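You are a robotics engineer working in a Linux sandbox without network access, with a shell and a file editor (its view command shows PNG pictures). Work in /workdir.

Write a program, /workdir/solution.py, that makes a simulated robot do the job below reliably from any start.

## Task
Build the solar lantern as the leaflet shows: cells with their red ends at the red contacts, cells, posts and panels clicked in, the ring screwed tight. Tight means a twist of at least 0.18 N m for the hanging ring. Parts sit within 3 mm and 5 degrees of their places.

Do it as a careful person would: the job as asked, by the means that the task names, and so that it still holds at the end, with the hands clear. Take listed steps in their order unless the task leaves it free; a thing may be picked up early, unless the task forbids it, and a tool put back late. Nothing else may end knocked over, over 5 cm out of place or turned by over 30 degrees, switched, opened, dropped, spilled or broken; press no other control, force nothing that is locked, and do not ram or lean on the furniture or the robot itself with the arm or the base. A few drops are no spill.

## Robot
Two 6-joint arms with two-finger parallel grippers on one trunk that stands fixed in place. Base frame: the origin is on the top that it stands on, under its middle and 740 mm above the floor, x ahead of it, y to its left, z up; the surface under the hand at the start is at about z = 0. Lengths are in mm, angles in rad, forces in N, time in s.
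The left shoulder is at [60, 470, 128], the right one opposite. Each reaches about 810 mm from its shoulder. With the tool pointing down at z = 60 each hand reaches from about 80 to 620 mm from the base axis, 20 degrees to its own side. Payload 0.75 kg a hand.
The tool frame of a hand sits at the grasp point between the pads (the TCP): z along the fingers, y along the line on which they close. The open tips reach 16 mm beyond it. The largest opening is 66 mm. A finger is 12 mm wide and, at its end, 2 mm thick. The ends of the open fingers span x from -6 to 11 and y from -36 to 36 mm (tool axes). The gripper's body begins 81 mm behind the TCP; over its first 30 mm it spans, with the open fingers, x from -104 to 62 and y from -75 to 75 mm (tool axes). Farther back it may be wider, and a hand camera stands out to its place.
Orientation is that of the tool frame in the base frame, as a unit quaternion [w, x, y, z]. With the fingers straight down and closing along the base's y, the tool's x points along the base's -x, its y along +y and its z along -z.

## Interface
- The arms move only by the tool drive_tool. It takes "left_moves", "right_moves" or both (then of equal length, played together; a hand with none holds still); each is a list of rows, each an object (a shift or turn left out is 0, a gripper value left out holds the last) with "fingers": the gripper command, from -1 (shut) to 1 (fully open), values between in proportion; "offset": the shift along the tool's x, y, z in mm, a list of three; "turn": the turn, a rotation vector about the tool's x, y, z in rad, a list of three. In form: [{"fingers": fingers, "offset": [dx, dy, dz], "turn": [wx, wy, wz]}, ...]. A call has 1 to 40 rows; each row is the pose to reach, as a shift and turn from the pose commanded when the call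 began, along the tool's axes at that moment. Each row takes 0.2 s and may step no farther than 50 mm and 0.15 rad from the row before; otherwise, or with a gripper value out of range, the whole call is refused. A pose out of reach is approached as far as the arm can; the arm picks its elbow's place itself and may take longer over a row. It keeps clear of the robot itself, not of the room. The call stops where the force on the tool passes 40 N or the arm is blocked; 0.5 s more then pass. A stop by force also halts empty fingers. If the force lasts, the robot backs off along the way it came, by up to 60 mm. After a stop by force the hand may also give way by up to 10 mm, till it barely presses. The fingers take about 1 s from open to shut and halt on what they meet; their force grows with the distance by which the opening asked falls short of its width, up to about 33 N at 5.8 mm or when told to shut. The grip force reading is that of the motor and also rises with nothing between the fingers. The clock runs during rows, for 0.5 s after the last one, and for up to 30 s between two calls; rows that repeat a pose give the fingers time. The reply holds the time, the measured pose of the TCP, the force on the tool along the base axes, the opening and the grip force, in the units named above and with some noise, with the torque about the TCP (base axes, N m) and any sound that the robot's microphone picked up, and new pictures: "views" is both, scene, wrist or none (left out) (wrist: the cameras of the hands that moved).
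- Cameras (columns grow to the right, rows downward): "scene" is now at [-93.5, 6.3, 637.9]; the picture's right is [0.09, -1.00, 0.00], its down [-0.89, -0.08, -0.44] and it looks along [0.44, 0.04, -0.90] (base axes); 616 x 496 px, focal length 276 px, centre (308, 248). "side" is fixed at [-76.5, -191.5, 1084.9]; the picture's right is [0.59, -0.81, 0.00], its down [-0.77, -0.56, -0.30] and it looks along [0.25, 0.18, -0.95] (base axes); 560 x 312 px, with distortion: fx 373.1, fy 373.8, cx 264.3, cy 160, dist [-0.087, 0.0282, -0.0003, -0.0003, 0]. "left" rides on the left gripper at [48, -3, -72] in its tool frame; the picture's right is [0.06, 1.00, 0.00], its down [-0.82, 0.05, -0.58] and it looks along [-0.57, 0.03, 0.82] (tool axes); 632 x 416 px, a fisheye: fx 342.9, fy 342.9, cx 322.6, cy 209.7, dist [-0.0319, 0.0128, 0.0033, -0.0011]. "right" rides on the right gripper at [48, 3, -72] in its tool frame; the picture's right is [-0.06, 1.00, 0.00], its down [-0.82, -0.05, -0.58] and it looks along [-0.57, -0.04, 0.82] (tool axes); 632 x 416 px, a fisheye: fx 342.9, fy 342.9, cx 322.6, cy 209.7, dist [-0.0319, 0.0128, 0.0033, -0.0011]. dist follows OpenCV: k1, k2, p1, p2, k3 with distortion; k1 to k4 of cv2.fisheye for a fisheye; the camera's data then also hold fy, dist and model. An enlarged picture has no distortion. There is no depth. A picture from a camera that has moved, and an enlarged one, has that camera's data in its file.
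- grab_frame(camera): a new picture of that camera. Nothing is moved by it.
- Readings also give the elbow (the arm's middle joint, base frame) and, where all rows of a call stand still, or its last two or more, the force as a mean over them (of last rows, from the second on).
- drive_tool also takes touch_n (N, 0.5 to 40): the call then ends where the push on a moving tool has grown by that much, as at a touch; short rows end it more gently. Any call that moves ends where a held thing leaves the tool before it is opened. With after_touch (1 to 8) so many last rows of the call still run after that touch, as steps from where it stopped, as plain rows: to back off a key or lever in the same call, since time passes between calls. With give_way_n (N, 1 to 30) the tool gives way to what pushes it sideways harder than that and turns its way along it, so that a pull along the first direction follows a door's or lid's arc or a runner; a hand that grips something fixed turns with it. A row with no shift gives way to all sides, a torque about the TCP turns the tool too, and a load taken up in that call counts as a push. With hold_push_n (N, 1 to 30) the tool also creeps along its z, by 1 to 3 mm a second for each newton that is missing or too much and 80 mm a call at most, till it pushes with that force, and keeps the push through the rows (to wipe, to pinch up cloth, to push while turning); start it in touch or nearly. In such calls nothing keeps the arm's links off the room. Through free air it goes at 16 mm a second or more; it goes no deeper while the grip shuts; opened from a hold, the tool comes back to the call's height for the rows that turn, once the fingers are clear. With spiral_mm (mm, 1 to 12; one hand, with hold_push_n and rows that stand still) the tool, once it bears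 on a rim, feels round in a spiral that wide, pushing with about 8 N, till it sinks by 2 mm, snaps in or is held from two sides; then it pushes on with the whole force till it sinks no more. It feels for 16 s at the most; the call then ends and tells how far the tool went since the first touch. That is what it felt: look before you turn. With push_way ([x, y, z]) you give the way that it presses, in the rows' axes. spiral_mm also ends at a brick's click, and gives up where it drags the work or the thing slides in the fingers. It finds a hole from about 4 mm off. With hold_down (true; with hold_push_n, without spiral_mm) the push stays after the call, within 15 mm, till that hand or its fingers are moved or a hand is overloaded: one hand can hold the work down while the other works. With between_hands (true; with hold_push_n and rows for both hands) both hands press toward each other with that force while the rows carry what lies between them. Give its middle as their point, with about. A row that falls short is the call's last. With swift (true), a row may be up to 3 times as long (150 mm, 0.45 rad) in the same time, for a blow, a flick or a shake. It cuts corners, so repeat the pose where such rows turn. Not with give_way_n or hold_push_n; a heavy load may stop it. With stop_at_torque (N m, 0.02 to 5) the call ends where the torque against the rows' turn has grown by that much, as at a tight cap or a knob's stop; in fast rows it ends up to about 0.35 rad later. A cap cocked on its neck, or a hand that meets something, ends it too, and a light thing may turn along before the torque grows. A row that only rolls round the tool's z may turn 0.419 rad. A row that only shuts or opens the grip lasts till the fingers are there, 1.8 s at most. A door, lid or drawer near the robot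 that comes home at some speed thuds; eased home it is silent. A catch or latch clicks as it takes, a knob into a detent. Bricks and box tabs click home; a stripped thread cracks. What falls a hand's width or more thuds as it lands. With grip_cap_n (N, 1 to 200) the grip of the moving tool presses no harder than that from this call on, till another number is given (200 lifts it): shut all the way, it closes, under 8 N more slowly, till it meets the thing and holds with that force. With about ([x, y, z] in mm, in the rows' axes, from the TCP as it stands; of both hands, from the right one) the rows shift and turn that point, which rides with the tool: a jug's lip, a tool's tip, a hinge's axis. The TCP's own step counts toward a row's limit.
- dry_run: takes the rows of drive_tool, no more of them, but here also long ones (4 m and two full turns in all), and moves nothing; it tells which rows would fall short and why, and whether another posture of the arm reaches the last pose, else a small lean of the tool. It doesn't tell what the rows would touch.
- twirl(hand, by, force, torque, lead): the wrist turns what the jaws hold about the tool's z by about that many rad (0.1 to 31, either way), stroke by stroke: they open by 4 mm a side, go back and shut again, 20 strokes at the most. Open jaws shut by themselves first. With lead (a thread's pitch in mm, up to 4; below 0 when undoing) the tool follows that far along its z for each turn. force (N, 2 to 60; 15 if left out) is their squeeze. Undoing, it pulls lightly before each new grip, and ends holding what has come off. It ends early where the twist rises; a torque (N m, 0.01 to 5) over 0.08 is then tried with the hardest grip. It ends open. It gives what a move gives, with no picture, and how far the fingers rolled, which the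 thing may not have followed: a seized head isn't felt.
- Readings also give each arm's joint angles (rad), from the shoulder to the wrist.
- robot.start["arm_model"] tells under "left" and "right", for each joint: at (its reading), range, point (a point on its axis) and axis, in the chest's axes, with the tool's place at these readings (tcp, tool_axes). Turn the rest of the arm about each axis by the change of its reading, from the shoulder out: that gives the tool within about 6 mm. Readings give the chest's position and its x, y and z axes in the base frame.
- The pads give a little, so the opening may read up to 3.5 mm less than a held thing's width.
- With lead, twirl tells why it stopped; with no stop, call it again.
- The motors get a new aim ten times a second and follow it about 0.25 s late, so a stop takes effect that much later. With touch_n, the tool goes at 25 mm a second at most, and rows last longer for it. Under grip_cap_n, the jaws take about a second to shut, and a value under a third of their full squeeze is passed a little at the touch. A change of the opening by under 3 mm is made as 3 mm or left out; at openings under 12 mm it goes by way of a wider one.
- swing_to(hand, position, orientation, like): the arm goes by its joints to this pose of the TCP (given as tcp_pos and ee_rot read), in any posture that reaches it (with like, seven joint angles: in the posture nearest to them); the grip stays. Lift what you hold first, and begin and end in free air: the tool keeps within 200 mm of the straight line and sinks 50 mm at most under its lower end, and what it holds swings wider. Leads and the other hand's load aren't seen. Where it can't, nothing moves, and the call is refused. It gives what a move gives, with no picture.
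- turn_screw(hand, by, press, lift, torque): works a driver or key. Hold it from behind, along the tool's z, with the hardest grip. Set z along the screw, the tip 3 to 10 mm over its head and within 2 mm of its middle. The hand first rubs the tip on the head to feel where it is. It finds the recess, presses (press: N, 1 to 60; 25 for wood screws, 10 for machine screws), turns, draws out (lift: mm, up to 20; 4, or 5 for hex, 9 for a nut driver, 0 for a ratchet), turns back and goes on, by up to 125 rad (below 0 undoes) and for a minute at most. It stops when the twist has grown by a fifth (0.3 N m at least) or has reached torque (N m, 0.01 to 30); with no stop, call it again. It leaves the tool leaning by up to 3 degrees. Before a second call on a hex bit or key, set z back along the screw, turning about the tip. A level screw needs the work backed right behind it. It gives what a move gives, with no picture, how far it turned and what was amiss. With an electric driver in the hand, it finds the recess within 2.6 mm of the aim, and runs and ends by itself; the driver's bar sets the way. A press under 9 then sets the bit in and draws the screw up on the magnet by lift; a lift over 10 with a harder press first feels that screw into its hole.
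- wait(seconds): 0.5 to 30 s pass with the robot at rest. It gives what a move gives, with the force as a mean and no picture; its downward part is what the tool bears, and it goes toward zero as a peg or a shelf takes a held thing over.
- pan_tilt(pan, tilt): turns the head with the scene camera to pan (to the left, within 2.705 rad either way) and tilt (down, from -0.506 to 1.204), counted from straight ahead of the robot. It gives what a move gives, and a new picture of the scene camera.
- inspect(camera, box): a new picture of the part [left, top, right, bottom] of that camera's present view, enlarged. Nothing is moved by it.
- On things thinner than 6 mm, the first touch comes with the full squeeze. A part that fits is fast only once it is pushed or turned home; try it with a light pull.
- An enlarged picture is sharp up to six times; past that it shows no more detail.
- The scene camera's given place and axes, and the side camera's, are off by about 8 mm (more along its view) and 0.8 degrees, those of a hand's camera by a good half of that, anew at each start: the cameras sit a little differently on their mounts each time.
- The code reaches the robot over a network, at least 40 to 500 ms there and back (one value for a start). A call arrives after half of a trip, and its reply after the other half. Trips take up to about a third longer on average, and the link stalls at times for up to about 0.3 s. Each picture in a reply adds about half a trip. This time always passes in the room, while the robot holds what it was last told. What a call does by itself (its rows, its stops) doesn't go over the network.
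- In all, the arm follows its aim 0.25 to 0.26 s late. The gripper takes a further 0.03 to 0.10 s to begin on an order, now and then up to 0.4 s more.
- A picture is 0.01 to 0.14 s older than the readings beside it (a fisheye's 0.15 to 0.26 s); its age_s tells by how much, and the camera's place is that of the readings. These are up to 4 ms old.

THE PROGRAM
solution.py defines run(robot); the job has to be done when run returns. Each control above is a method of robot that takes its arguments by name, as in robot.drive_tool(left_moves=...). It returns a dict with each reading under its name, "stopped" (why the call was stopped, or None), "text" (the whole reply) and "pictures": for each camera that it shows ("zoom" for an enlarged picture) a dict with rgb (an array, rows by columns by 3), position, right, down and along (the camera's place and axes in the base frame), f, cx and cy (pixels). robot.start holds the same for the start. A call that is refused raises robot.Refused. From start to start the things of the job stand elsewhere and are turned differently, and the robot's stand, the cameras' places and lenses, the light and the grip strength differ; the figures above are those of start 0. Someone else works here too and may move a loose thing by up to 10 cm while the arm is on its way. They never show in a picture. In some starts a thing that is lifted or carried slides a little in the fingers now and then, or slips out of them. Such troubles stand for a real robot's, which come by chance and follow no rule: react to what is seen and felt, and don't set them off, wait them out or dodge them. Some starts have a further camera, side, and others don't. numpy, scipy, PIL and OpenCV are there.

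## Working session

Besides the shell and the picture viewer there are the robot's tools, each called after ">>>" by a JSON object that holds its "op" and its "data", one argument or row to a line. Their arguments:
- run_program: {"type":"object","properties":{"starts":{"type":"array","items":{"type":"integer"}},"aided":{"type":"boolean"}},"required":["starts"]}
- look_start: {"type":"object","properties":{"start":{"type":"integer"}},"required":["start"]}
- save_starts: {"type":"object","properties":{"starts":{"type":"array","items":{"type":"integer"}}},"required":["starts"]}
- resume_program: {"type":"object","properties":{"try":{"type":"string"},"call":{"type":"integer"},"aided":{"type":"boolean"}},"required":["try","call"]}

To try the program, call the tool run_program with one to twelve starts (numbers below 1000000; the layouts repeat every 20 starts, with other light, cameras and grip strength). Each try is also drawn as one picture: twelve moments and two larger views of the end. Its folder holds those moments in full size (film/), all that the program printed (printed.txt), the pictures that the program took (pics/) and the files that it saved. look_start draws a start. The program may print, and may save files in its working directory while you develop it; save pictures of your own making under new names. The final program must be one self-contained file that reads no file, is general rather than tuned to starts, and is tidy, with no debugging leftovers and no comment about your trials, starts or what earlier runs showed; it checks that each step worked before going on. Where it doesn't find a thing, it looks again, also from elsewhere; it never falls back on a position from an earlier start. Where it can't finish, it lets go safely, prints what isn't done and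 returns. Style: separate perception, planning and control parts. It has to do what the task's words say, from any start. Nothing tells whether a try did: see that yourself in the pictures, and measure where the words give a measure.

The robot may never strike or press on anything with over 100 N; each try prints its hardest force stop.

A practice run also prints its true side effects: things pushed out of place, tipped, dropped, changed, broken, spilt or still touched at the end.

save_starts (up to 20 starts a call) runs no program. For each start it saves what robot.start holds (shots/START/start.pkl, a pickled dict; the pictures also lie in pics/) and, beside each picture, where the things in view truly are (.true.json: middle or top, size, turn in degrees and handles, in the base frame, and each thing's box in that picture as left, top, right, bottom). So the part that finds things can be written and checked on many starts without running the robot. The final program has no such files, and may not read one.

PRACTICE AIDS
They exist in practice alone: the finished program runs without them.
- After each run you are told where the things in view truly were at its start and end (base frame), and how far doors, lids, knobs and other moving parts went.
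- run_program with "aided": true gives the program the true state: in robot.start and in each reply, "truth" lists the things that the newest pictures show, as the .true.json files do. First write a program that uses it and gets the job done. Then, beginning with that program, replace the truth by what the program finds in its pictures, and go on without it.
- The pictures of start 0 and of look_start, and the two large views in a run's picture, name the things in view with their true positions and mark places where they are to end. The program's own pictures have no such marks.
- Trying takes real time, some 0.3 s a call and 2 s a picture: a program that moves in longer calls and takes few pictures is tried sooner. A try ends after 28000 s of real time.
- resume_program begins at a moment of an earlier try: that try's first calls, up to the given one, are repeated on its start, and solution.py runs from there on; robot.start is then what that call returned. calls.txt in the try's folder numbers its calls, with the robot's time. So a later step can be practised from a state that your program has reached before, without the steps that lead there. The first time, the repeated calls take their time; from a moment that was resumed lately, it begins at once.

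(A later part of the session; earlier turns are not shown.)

```bash
cd /workdir && cat src/d_find.py; cat z_dev.py; cat x_job.py; cat off.py; cat lg.sh
```

```text
# ---------------------------------------------------------------- perception: cameras and their calibration

TABLE_GREY = np.array([135.0, 140.0, 142.0])


def camera_pose(picture):
    return Pose(picture["position"], from_axes(picture["right"], picture["down"], picture["along"]))


class Camera:
    """One of the robot's cameras, with its colours balanced on the bare table."""

    def __init__(self, link, name, body):
        self.link, self.name, self.body = link, name, body
        self.whole = View(link.robot.start["pictures"][name], body)
        self.gain = np.ones(3)

    def balance(self, around, others):
        view = self.view()
        points = np.array(around) * [1, 1, 0] + np.vstack([circle(r, 0) for r in (80, 95, 110)])
        pixels = view.project(points)
        bare = view.inside(pixels, 3) & (cast(others, self.body.pose.p, view.rays(pixels))[3] < 0)
        if bare.sum() > 10:
            self.gain = self.gain * TABLE_GREY / np.median(view.colours(pixels[bare])[:, 0], axis=0)

    def view(self, points=None, margin=12):
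        """A new picture, enlarged to the given points if that shows them better."""
        box = None
        if points is not None:
            size = np.array([self.whole.width, self.whole.height])
            pixels = np.clip(self.whole.project(points), 0, size)
            middle, half = (pixels.min(0) + pixels.max(0)) / 2, np.maximum(np.ptp(pixels, axis=0) / 2 + margin, 40)
            box = np.r_[np.maximum(middle - half, 0), np.minimum(middle + half, size)].astype(int)
        if box is None or max(box[2:] - box[:2]) > 440:
            picture = self.link.call("grab_frame", camera=self.name)["pictures"][self.name]
        else:
            picture = self.link.call("inspect", camera=self.name, box=box.tolist())["pictures"]["zoom"]
        return View(dict(picture, rgb=picture["rgb"] * self.gain), self.body)


def corners_of(bodies):
    return np.vstack([body.pose(body.shape.vertices) for body in bodies])


@dataclass
class Sighting:
    """A landmark's pose in a camera's frame; hand is None for the scene camera."""
    hand: object
    q: np.ndarray
    landmark: Body
    seen: Pose
    whitening: np.ndarray


class Calibration:
    """Finds the joints' offsets and the cameras' mounts from sightings of things that lie flat."""

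    def __init__(self, hands, scene):
        self.hands, self.scene = hands, scene
        self.given = [hand.mount for hand in hands] + [scene.local]
        self.values = np.zeros(30)
        self.apply(self.values)
        self.sightings, self.tips = [], []

    def add(self, hand, view, landmark, others):
        """Fit a landmark that is closely placed already, and keep what the view says of it."""
        fit = Fit({landmark: spread(30, 30, 4, 4)}, others)
        before = fit.state()
        fit.refine([(view, [landmark])], 0.8)
        covariance = fit.covariance + np.diag(spread(0.25, 0.35, 0.2, 0.08) ** 2)
        self.sightings.append(Sighting(hand, hand and hand.q, landmark, view.camera.pose.inv() @ landmark.pose,
                                       np.linalg.cholesky(np.linalg.inv(covariance)).T))
        fit.restore(before)

    def add_fingers(self, hand):
        """Keep where the hand's camera, as it is mounted now, sees the fingertips."""
        tips = FINGERTIP + [[0, s * WIDEST / 2, 0] for s in SIDES]
        self.tips.append((hand, tips, hand.camera.local.inv()(tips)))

    def apply(self, values):
        for hand, given, own in zip(self.hands, self.given, values[:24].reshape(2, 12)):
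            hand.offsets, hand.camera.local = own[:6], given.nudged(own[6:])
            hand.update(hand.q, hand.width)
        self.scene.local = self.given[2].nudged(values[24:30])

    def solve(self):
        """Returns each sighting's miss, in standard deviations."""
        landmarks = list({s.landmark: None for s in self.sightings})
        starts = [flat(*part.pose.p[:2], part.kind.rest, part.pose.yaw) for part in landmarks]
        arm = np.r_[np.full(6, 0.04), spread(4, 5, 0.5, 0.5)]
        scale = np.r_[arm, arm, spread(8, 14, 0.9, 0.9), np.tile([60, 60, 0.3], len(starts))]

        def misses(scaled):
            values = scaled * scale
            self.apply(values)
            for landmark, start, (x, y, yaw) in zip(landmarks, starts, values[30:].reshape(-1, 3)):
                landmark.place(start.nudged([x, y, 0, 0, 0, yaw]))
            rows = []
            for s in self.sightings:
                eye = s.hand.pose_at(s.q) @ s.hand.camera.local if s.hand else self.scene.pose
                rows.append(s.whitening @ s.landmark.pose.twist_to(eye @ s.seen))
            rows += [(hand.camera.local(seen) - tips).ravel() / 0.3 for hand, tips, seen in self.tips]
            return np.concatenate(rows + [scaled])

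        result = least_squares(misses, np.r_[self.values, np.zeros(3 * len(starts))] / scale,
                               loss="soft_l1", f_scale=2.0, max_nfev=20, ftol=1e-3)
        rest = misses(result.x)
        self.values = (result.x * scale)[:30]
        return np.linalg.norm(rest[:6 * len(self.sightings)].reshape(-1, 6), axis=1) / np.sqrt(6)


# ---------------------------------------------------------------- perception: finding things


class Part(Body):
    def __init__(self, kind, pose):
        super().__init__(kind.shape, pose)
        self.kind = kind


def likeness(tones, wanted):
    """From 0 to 1, how like the wanted tones these are."""
    chroma = 0.13 + 0.3 * np.linalg.norm(wanted[..., 1:], axis=-1)
    miss = tones - wanted
    brightness = np.where(miss[..., 0] < 0, 0.42, 0.3)     # shadows darken
    return np.exp(-0.5 * ((miss[..., 0] / brightness) ** 2 + (miss[..., 1:] ** 2).sum(-1) / chroma ** 2))


def filling(view, body, others):
    """How well the colours inside a body's outline match its paints."""
    pixels = view.project(body.pose(body.shape.vertices))
    low, high = np.maximum(pixels.min(0), 0), np.minimum(pixels.max(0), [view.width - 1, view.height - 1])
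    if (high - low).min() < 3:
        return 0.0
    grid = np.stack(np.meshgrid(*np.linspace(low, high, 36).T), -1).reshape(-1, 2)
    _, wanted, spreads, met = cast([body] + [b for b in others if b is not body], view.camera.pose.p, view.rays(grid))
    if (met == 0).sum() < 10:
        return 0.0
    seen, wanted = tone(view.colours(grid[met == 0])[:, 0]), wanted[met == 0]
    even = np.abs(seen[:, 0] - wanted[:, 0] - np.median(seen[:, 0] - wanted[:, 0])) < 0.15 * spreads[met == 0]
    return float(likeness(seen, wanted).mean() * (0.4 + 0.6 * even.mean()))


def in_workspace(points):
    return (points[..., 0] > -60) & (points[..., 0] < 620) & (np.abs(points[..., 1]) < 480)


def yaw_variants(body, angles):
    """Twists that turn a body about the vertical."""
    return [(body, np.r_[0, 0, 0, body.pose.R[2] * np.radians(a)]) for a in angles if a]


def redness(view, part, pose):
    """How red the picture is where the part's red pieces would be."""
    pieces = [solid.vertices.mean(0) for solid in part.shape.solids if solid.paint in ("red", "rust")]
    return tone(view.colours(view.project(pose(pieces)))[:, 0])[:, 1].mean()


def sweep(view, kind, rest, others):
    """Slide a kind's outline, turned every way, over each patch of a view that has its colour and no known body.

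    Returns (score, pose) of the likeliest places."""
    middle = rest(kind.shape.centre * [1, 1, 0] + [0, 0, np.median(kind.shape.skin[:, 2])])
    grid = np.stack(np.meshgrid(np.arange(0, view.width, 4), np.arange(0, view.height, 4)), -1).reshape(-1, 2)
    colour = likeness(tone(view.colours(grid)[:, 0]), tone(0.85 * np.array(PAINTS[kind.key][:3])))
    grid = grid[(colour > 0.3) & in_workspace(view.on_level(grid, middle[2]))]
    grid = grid[cast(others, view.camera.pose.p, view.rays(grid))[3] < 0]
    patches, counts = np.unique(grid // (4 * SLIDE), axis=0, return_counts=True)
    period = np.clip(kind.period if rest.lean < 1 else 180, 1, 180)
    step = np.clip(900 / np.ptp(rest(kind.shape.vertices), axis=0)[:2].max(), 6, 23)
    found = []
    for anchor in (patches[counts > 3] + 0.5) * 4 * SLIDE:
        for yaw in np.linspace(-period / 2, period / 2, int(period / step) + 1, endpoint=False):
            def lying_at(pixel):
                return Pose(view.on_level(pixel, middle[2])[0] - rot_z(yaw) @ middle, rot_z(yaw)) @ rest

            trial = Body(kind.shape, lying_at(anchor))
            for score, shift in Fit({trial: spread()}, []).shifts(view, [trial], 2 * SLIDE, 3)[1]:
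                if np.abs(grid - (anchor + shift)).max(1).min() < 14:
                    found.append((score, lying_at(anchor + shift)))
    return found


def confirm(view, part, others, doubt=0.7):
    """Fit a part that lies within some millimetres of where it is placed; returns how well it matches."""
    def refined(play):
        return Fit({part: standing(part, 10, doubt, 15)}, others).refine([(view, [part])], play)

    refined(6.0)
    if part.kind.period > 180:
        part.local = max([part.local, part.local @ flat(0, 0, 0, 180)], key=lambda pose: redness(view, part, pose))
    return refined(2.0).support()[0] * np.sqrt(filling(view, part, others))


def standing(part, across, height, yaw):
    """How far a part that stands on something level may be from where it is believed to be."""
    return spread(across, height, 0.3, yaw * (part.kind.period > 0)) + np.radians([0, 0, 0, part.kind.wobble, 0, 0])


def facing(views, body):
    """The view that shows a body nearest to its middle."""
    return min(views, key=lambda view: np.linalg.norm(view.project(body.centre) - [view.width / 2, view.height / 2]))


def overlap(a, b):
    return min(one.shape.clearance(one.pose.inv()(two.pose(two.shape.skin))).min() for one, two in ((a, b), (b, a))) < 2


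def find_parts(views, kinds, others, doubt=0.7):
    """Look for one part for each entry of kinds; returns those that were found."""
    found, missing = [], list(kinds)
    for _ in range(2):
        candidates, known = [], others + found
        for kind in dict.fromkeys(missing):
            places = [(score, pose, view) for view in views for score, pose in sweep(view, kind, flat(0, 0, kind.rest), known)]
            tried = []
            for _, pose, view in sorted(places, key=lambda entry: -entry[0]):
                part = Part(kind, pose)
                if (len(tried) < 4 + 2 * missing.count(kind) and view.inside(view.project(corners_of([part]))).mean() > 0.7
                        and all(np.linalg.norm(part.centre - other.centre) > (20 if match > 0.55 else 4) for match, other in tried)):
                    tried.append((confirm(view, part, known, doubt), part))
            candidates += tried
        for match, part in sorted(candidates, key=lambda entry: -entry[0]):
            if match > 0.42 and part.kind in missing and not any(overlap(part, other) for other in found):
                missing.remove(part.kind)
                found.append(part)
    return found
import pickle,io,os,time,base64,zlib,traceback,types
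from PIL import Image
np.set_printoptions(precision=2,suppress=True,linewidth=220)
class DEV: quiet=0; calls=0; n=0; depth=0; link=None; truth=None; snaps=True; t0=time.time(); keep=False
def LOG(*a):
    t=DEV.link.reply.get('clock',0) if DEV.link else 0
    with open('log.txt','a') as f: print(f'[{DEV.calls} {t:.0f}s]'+' '*DEV.depth,*a,file=f)
def tw(t): return ' '.join(f'{x:.1f}' for x in t[:3])+' |'+' '.join(f'{x:.1f}' for x in np.degrees(t[3:6]))
def ps(p): return f'({p.p[0]:.1f},{p.p[1]:.1f},{p.p[2]:.1f} y{p.yaw:.1f} l{p.lean:.1f})'
def nm(b):
    if hasattr(b,'kind'): return b.kind.name
    for h in (DEV.link.hands if DEV.link else []):
        if b is h.tool: return h.side+'.tool'
        if b is h.camera: return h.side+'.cam'
        if b is h.pinch: return 'pinch'
        if b in h.fingers: return 'finger'
    return 'scene' if b.shape is None else 'body'
def SNAP(view,bodies,others,label=''):
    DEV.n+=1
    if not DEV.snaps: return DEV.n
    os.makedirs('o',exist_ok=True)
    im=np.clip(view.rgb,0,255).astype(np.uint8).copy()
    for b in bodies:
        o=Outline(view,b,others,5)
        if not len(o): continue
        o.search(3); w=o.match(1.4)[1]
        for p,x in zip(o.pixels,w): cv2.circle(im,(int(p[0]*16),int(p[1]*16)),14,(0,0,255) if x>.5 else (255,0,255),-1,cv2.LINE_AA,4)
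    cv2.putText(im,f'{DEV.n} c{DEV.calls} {label}',(4,18),0,.6,(255,128,0),2)
    Image.fromarray(im).save(f'o/{DEV.n:04d}.jpg',quality=88); return DEV.n
def report(fit,sights,what):
    ns=[SNAP(v,bs,fit.others,what) for v,bs in sights[-2:]]
    bodies=list(dict.fromkeys(b for _,bs in sights for b in bs))
    sup=', '.join(f'{nm(b)} {fit.support([b])[0]:.2f}/{fit.support([b])[1]:.0f}' for b in bodies)
    LOG(what,ns,sup,';','; '.join(f'{nm(n)} {tw(d)}' for n,d in zip(fit.nodes,fit.drift().reshape(-1,6))))
def hush(fn,after=None):
    def w(*a,**k):
        DEV.quiet+=1
        try: r=fn(*a,**k)
        finally: DEV.quiet-=1
        if after and not DEV.quiet: after(r,*a,**k)
        return r
    return w
Fit.refine=hush(Fit.refine,lambda r,s,sights,*a,**k:report(s,sights,'refine'))
Fit.acquire=hush(Fit.acquire,lambda r,s,v,bs,*a,**k:report(s,[(v,bs)],'acquire'))
find_parts=hush(find_parts,lambda r,vs,kinds,others,*a,**k:LOG('found',len(r),'of',len(kinds),[SNAP(v,r,others+r,'find') for v in vs],'; '.join(nm(p)+ps(p.pose) for p in r)))
_call=Link.call
def call(self,name,**k):
    DEV.link=self; r=_call(self,name,**k); DEV.calls+=1
    if r.get('truth'): DEV.truth=r['truth']
    extra=[l for l in r['text'].split('\n') if l and not l.startswith(('left_','right_','chest','head','clock','taken')) and 'joints allow' not in l and 'cy of its own' not in l]
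    if r.get('stopped') or extra: LOG('CALL',name,r.get('stopped'),extra)
    return r
Link.call=call
def fmt(x):
    if isinstance(x,Pose): return ps(x)
    if isinstance(x,Body): return nm(x)
    if isinstance(x,Hand): return x.side
    if isinstance(x,Kind): return x.name
    if isinstance(x,(float,np.floating)): return f'{x:.2f}'
    if isinstance(x,(list,tuple)): return '['+','.join(fmt(y) for y in x[:6])+']'
    if isinstance(x,(np.ndarray,int,str,bool,np.bool_)) or x is None: return str(x)
    return type(x).__name__
def trace(cls,name,after=None):
    fn=getattr(cls,name)
    def w(self,*a,**k):
        head=' '.join([name,*[fmt(x) for x in a if not isinstance(x,np.ndarray)]])
        if cls is not Arm: LOG('>',head)
        DEV.depth+=1
        try: r=fn(self,*a,**k)
        except Setback as e: LOG('!',name,e); raise
        finally: DEV.depth-=1
        x=after(self,r,*a,**k) if after else None
        if r is not None or x: LOG('<',head if cls is Arm else name,'' if r is None else fmt(r),x or '')
        return r
    setattr(cls,name,w)
def _persist(o):
    if isinstance(o,type) and globals().get(o.__name__) is o and o.__module__==Pose.__module__: return ('g',o.__name__)
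    if isinstance(o,Kind): return ('g',next(n for n,v in globals().items() if v is o))
    if isinstance(o,Shape):
        for n,v in globals().items():
            if isinstance(v,Kind) and v.shape is o: return ('s',n)
    if DEV.link and o is DEV.link.robot: return ('r',)
def SAVE(name,obj):
    with open(name,'wb') as f:
        p=pickle.Pickler(f); p.persistent_id=_persist; p.dump(obj)
def LOAD(data,robot=None):
    u=pickle.Unpickler(io.BytesIO(data)); u.persistent_load=lambda i: robot if i[0]=='r' else globals()[i[1]] if i[0]=='g' else globals()[i[1]].shape
    return u.load()
def _slim(self):
    rgb=np.clip(self.rgb if getattr(self,'keep',0) else self.rgb[:8,:8],0,255).astype(np.uint8); f=io.BytesIO(); Image.fromarray(rgb).save(f,'JPEG',quality=97,subsampling=0)
    return dict(vars(self),gradients={},halved=None,smooth=None,rgb=f.getvalue())
def _fat(self,d):
    vars(self).update(d); self.rgb=np.array(Image.open(io.BytesIO(self.rgb)) if isinstance(self.rgb,bytes) else self.rgb).astype(np.float32); self.smooth=cv2.GaussianBlur(self.rgb,(0,0),0.7)
View.__getstate__=_slim; View.__setstate__=_fat
Link.__getstate__=lambda s: dict(vars(s),reply={k:v for k,v in s.reply.items() if k!='pictures'})
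def TRUTH(parts):
    T=DEV.truth or []; T=T['things'] if isinstance(T,dict) else T; out=[]
    for p in parts:
        c=[x for x in T if p.kind.name.split()[-1].lower() in x['name'].lower()]
        if c:
            x=min(c,key=lambda x:np.linalg.norm(p.centre-x['centre'])); out.append(f"{nm(p)} {p.centre-x['centre']} y{wrap(p.pose.yaw-x['yaw'],p.kind.period or 1):.1f}")
    LOG('truth:','; '.join(out))
def _st(s):
    h=s.hand; r=s.link.reply; x=f"F{np.array(r[h.side+'_force'])} w{h.width:.1f}"
    return x+(f' load{ps(DEV.bench.base.pose.inv()@h.load.pose)}' if h.load and DEV.bench.base and DEV.bench.base is not h.load and abs(h.load.pose.p[1])<140 else '')
def _miss(s,goal): return 'miss '+str(s.hand.tool.pose.p-goal.p)+str(np.degrees(rotvec(s.hand.tool.pose.R@goal.R.T)))+' '+_st(s)
trace(Arm,'travel',lambda s,r,room,goal:_miss(s,goal))
trace(Arm,'slide',lambda s,r,goal,*a,**k:_miss(s,goal))
trace(Arm,'trim',lambda s,r,goal,point:f'point miss {s.hand.tool.pose(point)-goal(point)} '+_st(s))
for n in('press','relax','dip','roll'): trace(Arm,n,lambda s,r,*a,**k:_st(s))
for n in list(vars(Builder)):
    if not n.startswith('_') and n not in ('build','rise','tight','clicks_due','draw_out','stand_lantern','over','height'): trace(Builder,n)
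for n in ('locate','check_grip','find_lantern','survey','search'): trace(Bench,n)
_solve=Calibration.solve
def solve(s):
    r=_solve(s); DEV.cal=r; return r
Calibration.solve=solve
confirm=hush(confirm,lambda r,v,p,*a,**k:LOG('confirm',nm(p),f'{r:.2f}'))
_track=Bench.track; _merit=Fit.merit
def merit(s,view):
    DEV.sups.append((s,s.support(view=view),s.drift()[:6])); return _merit(s,view)
DEV.sups=[]; Fit.merit=merit
def KEEP(name,bench,views,*a):
    os.makedirs('k',exist_ok=True)
    for v in views: v.keep=True
    SAVE(f'k/{DEV.calls:04d}_{name}.pkl',(bench,*a))
    for v in views: v.keep=False
def track(s,views,bodies,frame,*a,**k):
    KEEP('track_'+nm(bodies[0]).split()[-1],s,views,views,bodies,frame,*a)
    before=frame.local; DEV.sups=[]; DEV.quiet+=1
    try: r=_track(s,views,bodies,frame,*a,**k)
    finally: DEV.quiet-=1
    hs={}
    for f,c,d in DEV.sups: hs.setdefault(f,[]).append(f'{c[0]:.2f}/{c[1]:.0f}')
    LOG('track',nm(bodies[0]),[SNAP(v,bodies,s.everything(),'track') for v in views],' | '.join(' '.join(h) for h in hs.values()),'WIDE' if r!=DEV.sups[0][1][0] else '','=>',tw(before.twist_to(frame.local)))
    return r
Bench.track=track
_fl=Bench.fit_lantern
def fit_lantern(s,sights,play,free):
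    if free: KEEP('sight',s,[v for v,_ in sights],sights,play,free)
    return _fl(s,sights,play,free)
Bench.fit_lantern=fit_lantern
_nudge=Arm.nudge
def nudge(s,step):
    q0,a0=s.hand.q,s.aim; raw=lambda:np.array(s.link.reply[s.hand.side+'_joint angles'])[JOINTS]; r0=raw(); _nudge(s,step)
    with open('nudges.txt','a') as f: print(DEV.calls,s.hand.side[0],'want',(step*1e3).round(1),'got',((s.hand.q-q0)*1e3).round(1),'aim-q0',((s.aim-q0)*1e3).round(1),'neutral-q',((s.neutral()-s.hand.q)*1e3).round(1),'daim',((s.aim-a0)*1e3).round(1),'draw',((raw()-r0)*1e3).round(),file=f)
Arm.nudge=nudge
def TT(*names):
    T=DEV.truth or []; T=T['things'] if isinstance(T,dict) else T; B=[x for x in T if 'base' in x['name']]
    if not B: return
    B=flat(*B[0]['centre'][:2],0,B[0]['yaw']); f=lambda x:B.inv()(x['centre'])[:2]
    LOG('TRUE base',ps(B),'; '.join(f"{x['name']} {f(x).round(0)} z{x['foot_top_z'][0]} y{wrap(x['yaw']-B.yaw):.0f} t{x['tilt']}" for x in T if names[0] in x['name'] and np.abs(f(x)).max()<60))
STATE=None; STOP=18
class Stop(Exception): pass
_install,_recover,_prepare=Builder.install,Builder.recover,Bench.prepare
def install(job,kind,seat):
    if not job.setbacks: SAVE(f'state{job.done}.pkl',(job,DEV.calls))
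    if job.done>=STOP: raise Stop
    LOG('=== STEP',job.done,'call',DEV.calls,'real',round(time.time()-DEV.t0),'setbacks',job.setbacks)
    _install(job,kind,seat); LOG('clicks',job.bench.link.clicks); TT(kind.name.split()[-1].lower())
def recover(job):
    SAVE(f'state{job.done}r{job.setbacks}.pkl',(job,DEV.calls)); LOG(f'=== STEP {job.done}r{job.setbacks} call',DEV.calls); _recover(job)
def prepare(b,n):
    try: _prepare(b,n)
    finally: LOG('cal',getattr(DEV,'cal',None))
    TRUTH(b.parts)
Builder.install,Builder.recover,Bench.prepare=install,recover,prepare
def run(robot):
    if STATE: job,DEV.calls=LOAD(zlib.decompress(base64.b85decode(STATE)),robot); DEV.bench=job.bench; DEV.link=job.bench.link
    else: DEV.bench=Bench(robot); job=Builder(DEV.bench)
    try:
        job.build(); job.finish(); job.bench.scene.view(corners_of(job.bench.lantern())); TT('')
    except Stop: pass
    except Exception: LOG(traceback.format_exc()); print(traceback.format_exc()[-400:])
    print('done',job.done,'unheard',job.unheard); LOG('end call',DEV.calls,'real',round(time.time()-DEV.t0))
"""offline: exec this, then job=state('019',15)"""
import sys,os,glob; sys.path.insert(0,'/workdir')
exec(open('/workdir/dev.py').read())
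_keep=(Fit.refine,Fit.acquire,find_parts)
exec(open('/workdir/z_dev.py').read()); Fit.refine,Fit.acquire,find_parts=_keep
def state(run,n):
    d=glob.glob(f'/workdir/runs/{run}*')[0]
    class U(pickle.Unpickler):
        def find_class(s,m,name): return globals()[name] if name in globals() and 'numpy' not in m else super().find_class(m,name)
    u=U(open(f'{d}/state{n}.pkl','rb')); u.persistent_load=lambda i: None if i[0]=='r' else globals()[i[1]] if i[0]=='g' else globals()[i[1]].shape
    return u.load()[0]
#!/bin/bash
# lg.sh RUN FROM [TO]
sed -n "/=== STEP $2 /,/=== STEP ${3:-99} /p" /workdir/runs/$1*/log.txt | sed 's/; scene.*//; s/  */ /g; s/ [0-9]*s\]/]/; s/\[ /[/g; s/ Room//; s/refine/R/' | grep -v "${4:-XXXX}" | cut -c1-${W:-200}
```

```bash
cd /workdir && cat src/e_kin.py
```

```text
# ---------------------------------------------------------------- planning: kinematics

JOINTS = [0, 1, 3, 4, 5, 6]
ELBOW_LIMIT = -548.0    # a wall stands to the right of the work top


class Chain:
    """An arm's six joints as its motors reckon them."""

    def __init__(self, model, chest):
        self.zero = np.array(model["at"])[JOINTS]
        self.limits = np.array(model["range"])[JOINTS]
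        self.points = np.array(model["point"])[JOINTS] + chest
        self.axes = unit(np.array(model["axis"])[JOINTS])
        self.tip = Pose(np.add(model["tcp"], chest), from_axes(*model["tool_axes"]))
        self.handedness = np.sign(self.axes[5] @ self.tip.R[:, 2])     # of the last joint, about the tool's z

    def walk(self, q):
        """The joints' axes and points, and the tool's pose."""
        R, shift = np.eye(3), np.zeros(3)
        axes, points = np.empty((6, 3)), np.empty((6, 3))
        for i, angle in enumerate(q - self.zero):
            axes[i], points[i] = R @ self.axes[i], R @ self.points[i] + shift
            R = R @ rot(self.axes[i] * angle)
            shift = points[i] - R @ self.points[i]
        return axes, points, Pose(shift, R) @ self.tip

    def pose(self, q):
        return self.walk(q)[2]

    def jacobian(self, q, point):
        """How a point that rides with the tool shifts and turns with each joint."""
        axes, points, _ = self.walk(q)
        return np.vstack([np.cross(axes, point - points).T, axes.T])

    def sharpened(self, q, tcp):
        """The joints' coarse readings, changed by as little as makes them agree with the tool's finer one."""
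        return q + np.linalg.pinv(self.jacobian(q, np.array(tcp))[:3]) @ (tcp - self.pose(q).p)

    def weight(self, q):
        """The torques, in N m, that the arm's own weight puts on its joints."""
        axes, points, tool = self.walk(q)
        torques = np.zeros(6)
        for newtons, place, carriers in ((6.5, points[2], 2), (2.0, points[4], 3), (7.0, tool([-8, 0, -125]), 6)):
            torques[:carriers] -= newtons * np.cross(axes, place - points)[:carriers, 2] / 1000
        return torques

    def seed(self, pose):
        """Joints that reach toward the pose with the elbow up."""
        foot = self.points[0]
        azimuth = [np.arctan2(p[1] - foot[1], p[0] - foot[0]) for p in (pose([0, 0, -200]), self.points[4])]
        waist = self.zero[0] + self.axes[0, 2] * wrap(azimuth[0] - azimuth[1], 2 * np.pi)
        q = np.array([waist, 0, 1.6, 0, 1.5, 0])
        axes, _, tool = self.walk(q)
        between = tool.R.T @ pose.R
        q[5] = np.arctan2(between[1, 0] - between[0, 1], between[0, 0] + between[1, 1]) * (axes[5] @ tool.R[:, 2])
        return q

    def solve(self, pose, near=None):
        """The joints for a pose, next to near if that is given; None if there are none."""
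        q = self.seed(pose) if near is None else np.array(near, float)
        for _ in range(25):
            axes, points, tool = self.walk(q)
            miss = np.r_[(pose.p - tool.p) / 300, rotvec(pose.R @ tool.R.T)]
            if np.abs(miss).max() < 1e-6:
                return q if near is not None else np.r_[q[:5], wrap(q[5], 2 * np.pi)]
            J = np.vstack([np.cross(axes, tool.p - points).T / 300, axes.T])
            step = np.linalg.solve(J.T @ J + 1e-6 * np.eye(6), J.T @ miss)
            q += step * min(1.0, 0.5 / np.abs(step).max())
        return None


class Hand:
    """Where one gripper truly is: its chain, with the joints' offsets that were found by sight."""

    def __init__(self, side, start):
        self.side = side
        self.chain = Chain(start["arm_model"][side], np.array(start["chest position"]))
        self.offsets = np.zeros(6)
        self.q, self.width, self.load = self.chain.zero, WIDEST, None
        self.tool = Body(palm_shape())
        self.mount = self.chain.tip.inv() @ camera_pose(start["pictures"][side])
        self.camera = Body(lens_shape(), self.mount, self.tool)
        self.fingers = [Body(finger_shape(s), parent=self.tool) for s in SIDES]
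        self.pinch = Body(local=PINCH, parent=self.tool)
        self.bodies = [self.tool, self.camera] + self.fingers
        self.update(self.q, WIDEST)

    @property
    def foot(self):
        return self.chain.points[0] * [1, 1, 0]

    @property
    def grip(self):
        """The tool's pose in the frame of the part that it holds."""
        return (self.pinch.local @ self.load.local).inv()

    def update(self, q, width):
        self.q, self.width = q, width
        self.tool.local = self.pose_at(q)
        for s, finger in zip(SIDES, self.fingers):
            finger.local = Pose([0, s * width / 2, 0])

    def drop(self):
        """The load has gone; till it is seen again it is taken to lie below."""
        part, pose = self.load, self.load.pose
        self.load, part.parent, part.local = None, None, flat(*pose.p[:2], part.kind.rest, pose.yaw)

    def pose_at(self, q):
        return self.chain.pose(q + self.offsets)

    def joints_for(self, pose, near=None):
        """The motor angles that put the tool at this pose, or None."""
        true = self.chain.solve(pose, None if near is None else near + self.offsets)
        return None if true is None else true - self.offsets

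    def leeway(self, q):
        """How far, in rad, a posture is from the joints' limits, a straight elbow or wrist, and the wall."""
        if q is None:
            return -1.0
        elbow = self.chain.walk(q + self.offsets)[1][2]
        limits = self.chain.limits
        return min(*(q - limits[:, 0]), *(limits[:, 1] - q), (q[2] - 0.4) / 3, q[4] - 0.3, (elbow[1] - ELBOW_LIMIT) / 300)

    def pieces(self, pose, width=None, loaded=True):
        """The shapes and poses of the gripper, and of its load, with the tool at this pose."""
        width = self.width if width is None else width
        pieces = [(self.tool.shape, pose), (self.camera.shape, pose @ self.camera.local)]
        pieces += [(finger.shape, pose @ Pose([0, s * width / 2, 0])) for s, finger in zip(SIDES, self.fingers)]
        if loaded and self.load:
            pieces.append((self.load.shape, pose @ self.grip.inv()))
        return pieces

    def imagined(self, pose, width, part=None, grip=None):
        """A copy of this hand at another pose, to plan with."""
        ghost = copy.copy(self)
        ghost.q, ghost.width = self.joints_for(pose), width
        ghost.pinch, ghost.load = Body(), part and Body(part.shape, grip.inv())
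        return ghost

    def azimuth(self, point):
        """The direction, in degrees, from the shoulder to a point."""
        return np.degrees(np.arctan2(point[1] - self.foot[1], point[0] - self.foot[0]))


# ---------------------------------------------------------------- planning: room, routes and grips

FOOT_RIM = 118.0
WORK_PLACE = np.array([205.0, 25.0, BASE.rest])
SLACK = 2.5     # how far the jaws open to let go
SIDESTEPS = [np.zeros(3)] + [rot_z(a) @ [r, 0, 0] for r in (25, 55, 110) for a in (180, 135, -135, 0, 90, -90, 45, -45)]


class Room:
    """Everything that a hand has to keep clear of."""

    def __init__(self, bodies):
        self.things = [(body.shape, body.pose.inv(), body.centre, body.pose(body.shape.skin)) for body in bodies]

    def clearance(self, pieces, enough=15.0):
        least = enough
        for shape, pose in pieces:
            corners, centre, into_piece = pose(shape.vertices), pose(shape.centre), pose.inv()
            low, high = corners.min(0) - enough, corners.max(0) + enough
            least = min(least, corners[:, 2].min())
            for other, into_other, middle, skin in self.things:
                if np.linalg.norm(middle - centre) < shape.radius + other.radius + enough:
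                    near = skin[((skin > low) & (skin < high)).all(1)]
                    if len(near):
                        least = min(least, shape.clearance(into_piece(near)).min())
                    least = min(least, other.clearance(into_other(corners)).min())
        return least


def stride(a, b):
    """The length of a step between two poses, with a turn counted at 200 mm a radian."""
    distance, angle = gap(a, b)
    return max(distance, 200 * np.radians(angle))


def straight(hand, q, goal):
    """Postures along a straight line from posture q to a pose; None if it leaves the arm's reach."""
    start, path = hand.pose_at(q), [q]
    for share in np.linspace(0, 1, int(stride(start, goal) / 8) + 2)[1:]:
        path.append(hand.joints_for(start.toward(goal, share), path[-1]))
        if path[-1] is None:
            return None
    return path


def plan_route(hand, room, goal):
    """Postures from the present one to the goal, with as wide a berth as can be had; None if there are none."""
    return next(filter(None, (route_over(hand, room, goal, margin) for margin in (12.0, 7.0, 4.0))), None)


def route_over(hand, room, goal, margin):
    """Up as far as need be, across, and down."""
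    ends = [hand.q, hand.joints_for(goal)]
    if hand.leeway(ends[1]) < 0:
        return None
    poses = [hand.pose_at(q) for q in ends]

    def clear(path, wanted):
        return (all(hand.leeway(q) > min(0, hand.leeway(hand.q)) - 0.02 for q in path)
                and all(room.clearance(hand.pieces(hand.pose_at(q))) >= wanted for q in path))

    def climb(q, pose, height):
        least = min(margin, room.clearance(hand.pieces(pose)) - 1.5)
        for aside in SIDESTEPS:
            above = pose.shifted(rot_z(hand.azimuth(pose.p)) @ aside).raised(max(0, height - pose.p[2]))
            if clear([hand.joints_for(above, q)], margin):
                path = straight(hand, q, above)
                if path and clear(path[1:-1], least):
                    return path
        return None

    lowest = min(pose.p[2] for pose in poses)
    for height in np.arange(lowest, max(lowest + 100, 360), 25):
        up = climb(ends[0], poses[0], height)
        down = up and climb(ends[1], poses[1], height)
        if down:
            count = int(np.abs(down[-1] - up[-1]) @ [30, 25, 20, 12, 12, 7]) + 3
            across = list(np.linspace(up[-1], down[-1], count))
            if clear(across, margin - 1):
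                return up + across[1:-1] + down[::-1]
    return None


def ease(hand, room, stations, brush=0.0):
    """How well the hand fits at each (pose, opening) of a list: more is better, below 0 it doesn't.

    It may brush things by so many mm."""
    q, leeway = None, 0.25
    for pose, _ in stations:
        q = hand.joints_for(pose, q)
        leeway = min(leeway, hand.leeway(q))
        if leeway < 0.02 - 0.008 * brush:
            return -1.0
    clearance = brush + min(room.clearance(hand.pieces(pose, width, loaded=False), 8.0) for pose, width in stations)
    return -1.0 if clearance < 0.2 else 1 + np.sqrt(clearance) + 4 * leeway - 0.15 * abs(q[3]) - 0.05 * abs(q[5])


def headroom(room, part):
    """How far a part has to rise to be clear of everything."""
    return next((h for h in range(0, 160, 10) if room.clearance([(part.shape, part.pose.raised(h))]) > 4), 0)


def way_out(hand, part):
    """The tool's poses that lift a part. One that lies under the rim of the arm's foot is tipped up and drawn out first."""
    tool, skin = hand.tool.pose, part.pose(part.shape.skin)
    reach = np.linalg.norm(skin[:, :2] - hand.foot[:2], axis=1)
    if reach.min() > FOOT_RIM or skin[:, 2].max() > 35:
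        return [tool.raised(25)]
    along = unit(part.pose.R[:, 0] * [1, 1, 0])
    along *= np.sign(along @ (part.centre - hand.foot))
    heel = Pose(skin[reach.argmin()])
    turn = np.cross(along, [0, 0, 1]) * 8 / (along @ (tool(FINGERTIP) - heel.p))
    tipped = (heel @ Pose(R=rot(turn)) @ heel.inv() @ tool).raised(2)
    drawn = tipped.shifted(along * (FOOT_RIM - reach.min() + 2))
    return [tipped, drawn, Pose(drawn.p, tool.R).raised(20)]


def backed(pose, distance):
    return pose @ Pose([0, 0, -distance])


def taking(kind, tool):
    """The (pose, opening) pairs that a hand goes through to take a part."""
    wide = min(kind.width + 12, WIDEST)
    return [(tool, wide), (tool.raised(25), kind.width), (backed(tool, 20), wide), (backed(tool, 45), WIDEST)]


def putting(kind, tool, entry):
    loose = kind.width + SLACK
    return [(tool, loose), (backed(tool, 15), loose), (backed(tool, 40), loose), (tool.raised(entry + kind.hover), kind.width)]


def ranked(hand, room, options, brush=0.0):
    """Those of the (choice, stations) options that fit, as (ease, choice), the easiest first."""
    eased = [(ease(hand, room, stations, brush), choice) for choice, stations in options]
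    return sorted([entry for entry in eased if entry[0] >= 0], key=lambda entry: -entry[0])


def ways_to_put(hand, room, kind, grip, place, entry, brush=0.0):
    """The poses in which a part, so gripped, can be put in a place."""
    poses = [place @ Pose(R=R) for R in kind.alike]
    return ranked(hand, room, [(pose, putting(kind, pose @ grip, entry)) for pose in poses], brush)


@dataclass
class Grasp:
    hand: Hand
    grip: Pose      # the tool in the part's frame
    take: Pose      # the turn that relabels the part's frame before it is taken
    put: Pose       # where the part is to end


def plan_grasp(hand, room, part, grips, place, entry):
    """The best way for a hand to take a part and put it in a place, or None."""
    kind, grasps = part.kind, []
    for grip in grips:
        takes = ranked(hand, room, [(Pose(R=R), taking(kind, part.pose @ Pose(R=R) @ grip)) for R in kind.alike])
        puts = takes and ways_to_put(hand, room, kind, grip, place, entry)
        if puts:
            grasps.append((takes[0][0] + puts[0][0] - 0.02 * (180 - grip.lean), Grasp(hand, grip, takes[0][1], puts[0][1])))
    for _, grasp in sorted(grasps, key=lambda entry: -entry[0]):
        lift = max(25, headroom(room, part))
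        laden = hand.imagined((part.pose @ grasp.take @ grasp.grip).raised(lift), kind.width, part, grasp.grip)
        if laden.q is not None and plan_route(laden, room, (grasp.put @ grasp.grip).raised(entry + kind.hover)):
            return grasp
    return None


def plan_fitting(hands, room, part, seat):
    """A grasp that takes a part to its seat, or None."""
    nearest = sorted(hands, key=lambda hand: np.linalg.norm(hand.foot - [seat.p, part.pose.p], axis=1).sum())
    return next(filter(None, (plan_grasp(hand, room, part, part.kind.grips, seat, part.kind.entry) for hand in nearest)), None)


def plan_approach(hand, room, seat):
    """The seat, turned so that the part in the hand can be brought to it with the most ease; None if it can't."""
    kind = hand.load.kind
    ways = [wound_back(hand, pose) if kind is RING else pose
            for _, pose in ways_to_put(hand, room, kind, hand.grip, seat, kind.entry, 2.0)]
    return next((pose for pose in ways if plan_route(hand, room, pose.raised(kind.entry + kind.hover) @ hand.grip)), None)


def plan_detour(hands, room, part, seat, spots):
    """A grasp that sets a part down on one of the spots, from where a new grasp takes it to its seat."""
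    kind = part.kind
    for spot in spots if kind.stand is not None else ():
        for hand in hands:
            for turn in (0, 35, -35, 90):
                place = flat(*spot, kind.stand, hand.azimuth(spot) + turn)
                grasp = plan_grasp(hand, room, part, kind.grips + kind.spare, place, 0)
                if grasp and plan_fitting(hands, room, Part(kind, grasp.put), seat):
                    return grasp
    return None


def plan_rest(hand, room, spots):
    """A place on one of the spots where the part in the hand can be set down, or None."""
    kind = hand.load.kind
    for spot in spots:
        place = flat(*spot, kind.stand or 0, hand.load.pose.yaw)
        for _, pose in ways_to_put(hand, room, kind, hand.grip, place, 0, 2.0):
            if plan_route(hand, room, pose.raised(10) @ hand.grip):
                return pose
    return None


def wound_back(hand, place):
    """A round part's place, turned so that the wrist has its whole range left to screw it in."""
    q = hand.joints_for(place @ hand.grip)
    q[5] = -hand.chain.handedness * (hand.chain.limits[5, 1] - 0.2)
    return flat(*place.p, (hand.pose_at(q) @ hand.grip.inv()).yaw)


def plan_push(hand, room, point):
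    """The tool's pose that sets the shut fingertips on a point from above, or None."""
    for tilt in (0, 12, 24):
        leans = [rot_z(a) @ rot_y(tilt) @ rot_z(-a) for a in range(0, 360, 45 if tilt else 360)]
        poses = [Pose(point, lean) @ grip(0, 0, hand.azimuth(point) + yaw) for lean in leans for yaw in range(0, 360, 45)]
        for _, pose in ranked(hand, room, [(pose, [(pose.raised(h), 0) for h in (6, 20)]) for pose in poses])[:3]:
            if plan_route(hand, room, pose.raised(20)):
                return pose
    return None


def tray_under(parts):
    """The tray that these parts wait on, taken to be a little wider than they stand."""
    corners = corners_of(parts)
    low, high = corners.min(0) - 20, corners.max(0) + 20
    return Body(Shape([block((low[0], high[0]), (low[1], high[1]), (0, 8), "slate")]))


def berth(points, bodies):
    """How far each point lies from the nearest of the bodies."""
    return np.min([body.shape.clearance(body.pose.inv()(points)) for body in bodies], axis=0)


def bare_spots(kind, bodies):
    """Places on the work top with room to set a part down, those near the robot first."""
    grid = np.array([[x, y, 4.0] for x in range(90, 300, 20) for y in range(-200, 201, 20)])
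    reach = np.linalg.norm(kind.shape.vertices[:, :2], axis=1).max()
    return [point[:2] for point in grid[berth(grid, bodies) > max(33, 0.8 * reach + 5)]]


def plan_stand(base, home, bodies):
    """Where the lantern had best stand: toward where both hands work at ease, but close to its home."""
    toward = WORK_PLACE - home.p
    best = home.p + unit(toward) * min(np.linalg.norm(toward), 42)
    footprint = base.shape.skin[base.shape.skin[:, 2] < 5]
    stand = base.pose
    for share in np.linspace(0, 1, 30)[1:]:
        further = base.pose.shifted((best - base.pose.p) * [share, share, 0])
        if berth(further(footprint), bodies).min() < min(12, berth(stand(footprint), bodies).min()):
            break
        stand = further
    return stand


def gaze(hand, point, yaw, tilt, distance):
    """The tool's pose that shows a point in the camera's free half, just beyond the fingertips."""
    R = hand_down(yaw, tilt)
    return Pose(point - R @ (hand.camera.local.p * [1, 0, 1] + distance * unit([-0.38, 0, 1])), R)
```

```bash
cd /workdir && cat runs/031_start35/printed.txt | head -20; grep -v "refine\|acquire" runs/031_start35/log.txt | cut -c1-260 | head -60
```

```text
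Step 1: the left arm's sightings don't agree.
Step 1: drive_tool was refused: row 1 steps farther than a row can; nothing moved.
Step 1: drive_tool was refused: row 1 steps farther than a row can; nothing moved.
Step 1: drive_tool was refused: row 1 steps farther than a row can; nothing moved.
Step 1: drive_tool was refused: row 1 steps farther than a row can; nothing moved.
Step 1: drive_tool was refused: row 1 steps farther than a row can; nothing moved.
Step 1: drive_tool was refused: row 1 steps farther than a row can; nothing moved.
Step 1: drive_tool was refused: row 1 steps farther than a row can; nothing moved.
done 0 unheard 0
[2 4s] < travel Room (340.0,422.9,240.0 y170.5 l180.0)  miss [1.4  0.29 1.3 ][-0.1  -0.07  0.05] F[ 6.2 -1.9  4.2] w66.0
[4 8s] < travel Room (340.0,-423.1,240.0 y-170.5 l180.0)  miss [1.9  0.59 0.7 ][-0.03 -0.39 -0.22] F[5.2 0.3 1.4] w66.0
[9 9s] found 3 of 3 [1, 2, 3] deck(95.2,-208.5,4.5 y-89.9 l0.1); roof(222.6,-209.4,0.9 y-90.0 l0.7); base(183.8,45.7,-4.4 y-106.7 l0.5)
[13 9s] found 1 of 1 [7] leaflet(359.6,-9.6,12.9 y13.9 l0.3)
[50 94s] < travel Room (340.0,422.9,240.0 y170.5 l180.0)  miss [ 0.5  -0.34  0.15][ 0.14 -0.16 -0.26] F[-7.6  0.2 -4.6] w66.0
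[50 94s] cal [ 0.25  0.1   0.24  1.96 35.17 49.79]
[50 94s] === STEP 0r1 call 50
[50 94s] > recover
[50 94s]  > withdraw left
[50 94s]  > withdraw right
[55 96s] found 3 of 3 [24, 25, 26] deck(95.4,-210.2,3.4 y-89.8 l0.0); roof(222.6,-211.3,0.3 y-90.0 l0.5); base(100.2,82.6,-1.4 y-105.7 l0.1)
[59 96s] found 1 of 1 [30] leaflet(359.4,-11.5,11.8 y13.8 l0.1)
[94 180s] < travel Room (340.0,422.9,240.0 y170.5 l180.0)  miss [ 0.7  -1.4  -0.09][ 0.26 -0.13 -0.19] F[-5.8 -0.4 -4.6] w66.0
[103 198s] CALL drive_tool None ["right hand out of reach, approached as far as the arm can: row 13 (row 13: the arm would meet the robot's body; short by 7.0 mm and 0.0 rad)"]
[108 206s] CALL drive_tool None ['right hand out of reach, approached as far as the arm can: row 14 (row 14: the arm is stretched; short by 6.0 mm and 0.122 rad)']
[113 213s] CALL drive_tool None ['right hand out of reach, approached as far as the arm can: row 2 (row 2: the arm is stretched; short by 8.0 mm and 0.07 rad)']
[114 214s] CALL drive_tool None ['right hand out of reach, approached as far as the arm can: row 1 (row 1: the arm is stretched; short by 2.0 mm and 0.07 rad)']
[116 215s] cal [0.48 0.15 0.2  0.37 1.78 0.87 0.47 0.97 1.11 1.16 0.86 1.44 1.38 1.3  1.27]
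[116 215s] === STEP 0r2 call 116
[116 215s] > recover
[116 215s]  > withdraw left
[116 215s]  > withdraw right
[116 215s]   ! travel drive_tool was refused: row 1 steps farther than a row can; nothing moved
[116 215s]  ! recover drive_tool was refused: row 1 steps farther than a row can; nothing moved
[116 215s] === STEP 0r3 call 116
[116 215s] > recover
[116 215s]  > withdraw left
[116 215s]  > withdraw right
[116 215s]   ! travel drive_tool was refused: row 1 steps farther than a row can; nothing moved
[116 215s]  ! recover drive_tool was refused: row 1 steps farther than a row can; nothing moved
[116 215s] === STEP 0r4 call 116
[116 215s] > recover
[116 215s]  > withdraw left
[116 215s]  > withdraw right
[116 215s]   ! travel drive_tool was refused: row 1 steps farther than a row can; nothing moved
[116 215s]  ! recover drive_tool was refused: row 1 steps farther than a row can; nothing moved
[116 215s] === STEP 0r5 call 116
[116 215s] > recover
[116 215s]  > withdraw left
[116 215s]  > withdraw right
[116 215s]   ! travel drive_tool was refused: row 1 steps farther than a row can; nothing moved
[116 215s]  ! recover drive_tool was refused: row 1 steps farther than a row can; nothing moved
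[116 215s] === STEP 0r6 call 116
[116 215s] > recover
[116 215s]  > withdraw left
[116 215s]  > withdraw right
[116 215s]   ! travel drive_tool was refused: row 1 steps farther than a row can; nothing moved
[116 215s]  ! recover drive_tool was refused: row 1 steps farther than a row can; nothing moved
[116 215s] === STEP 0r7 call 116
[116 215s] > recover
[116 215s]  > withdraw left
[116 215s]  > withdraw right
[116 215s]   ! travel drive_tool was refused: row 1 steps farther than a row can; nothing moved
[116 215s]  ! recover drive_tool was refused: row 1 steps farther than a row can; nothing moved
[116 215s] > finish
[116 215s]  > put_away left
[116 215s]  > withdraw left
[116 215s]  > put_away right
[116 215s]  > withdraw right
[116 215s]   ! travel drive_tool was refused: row 1 steps farther than a row can; nothing moved
```

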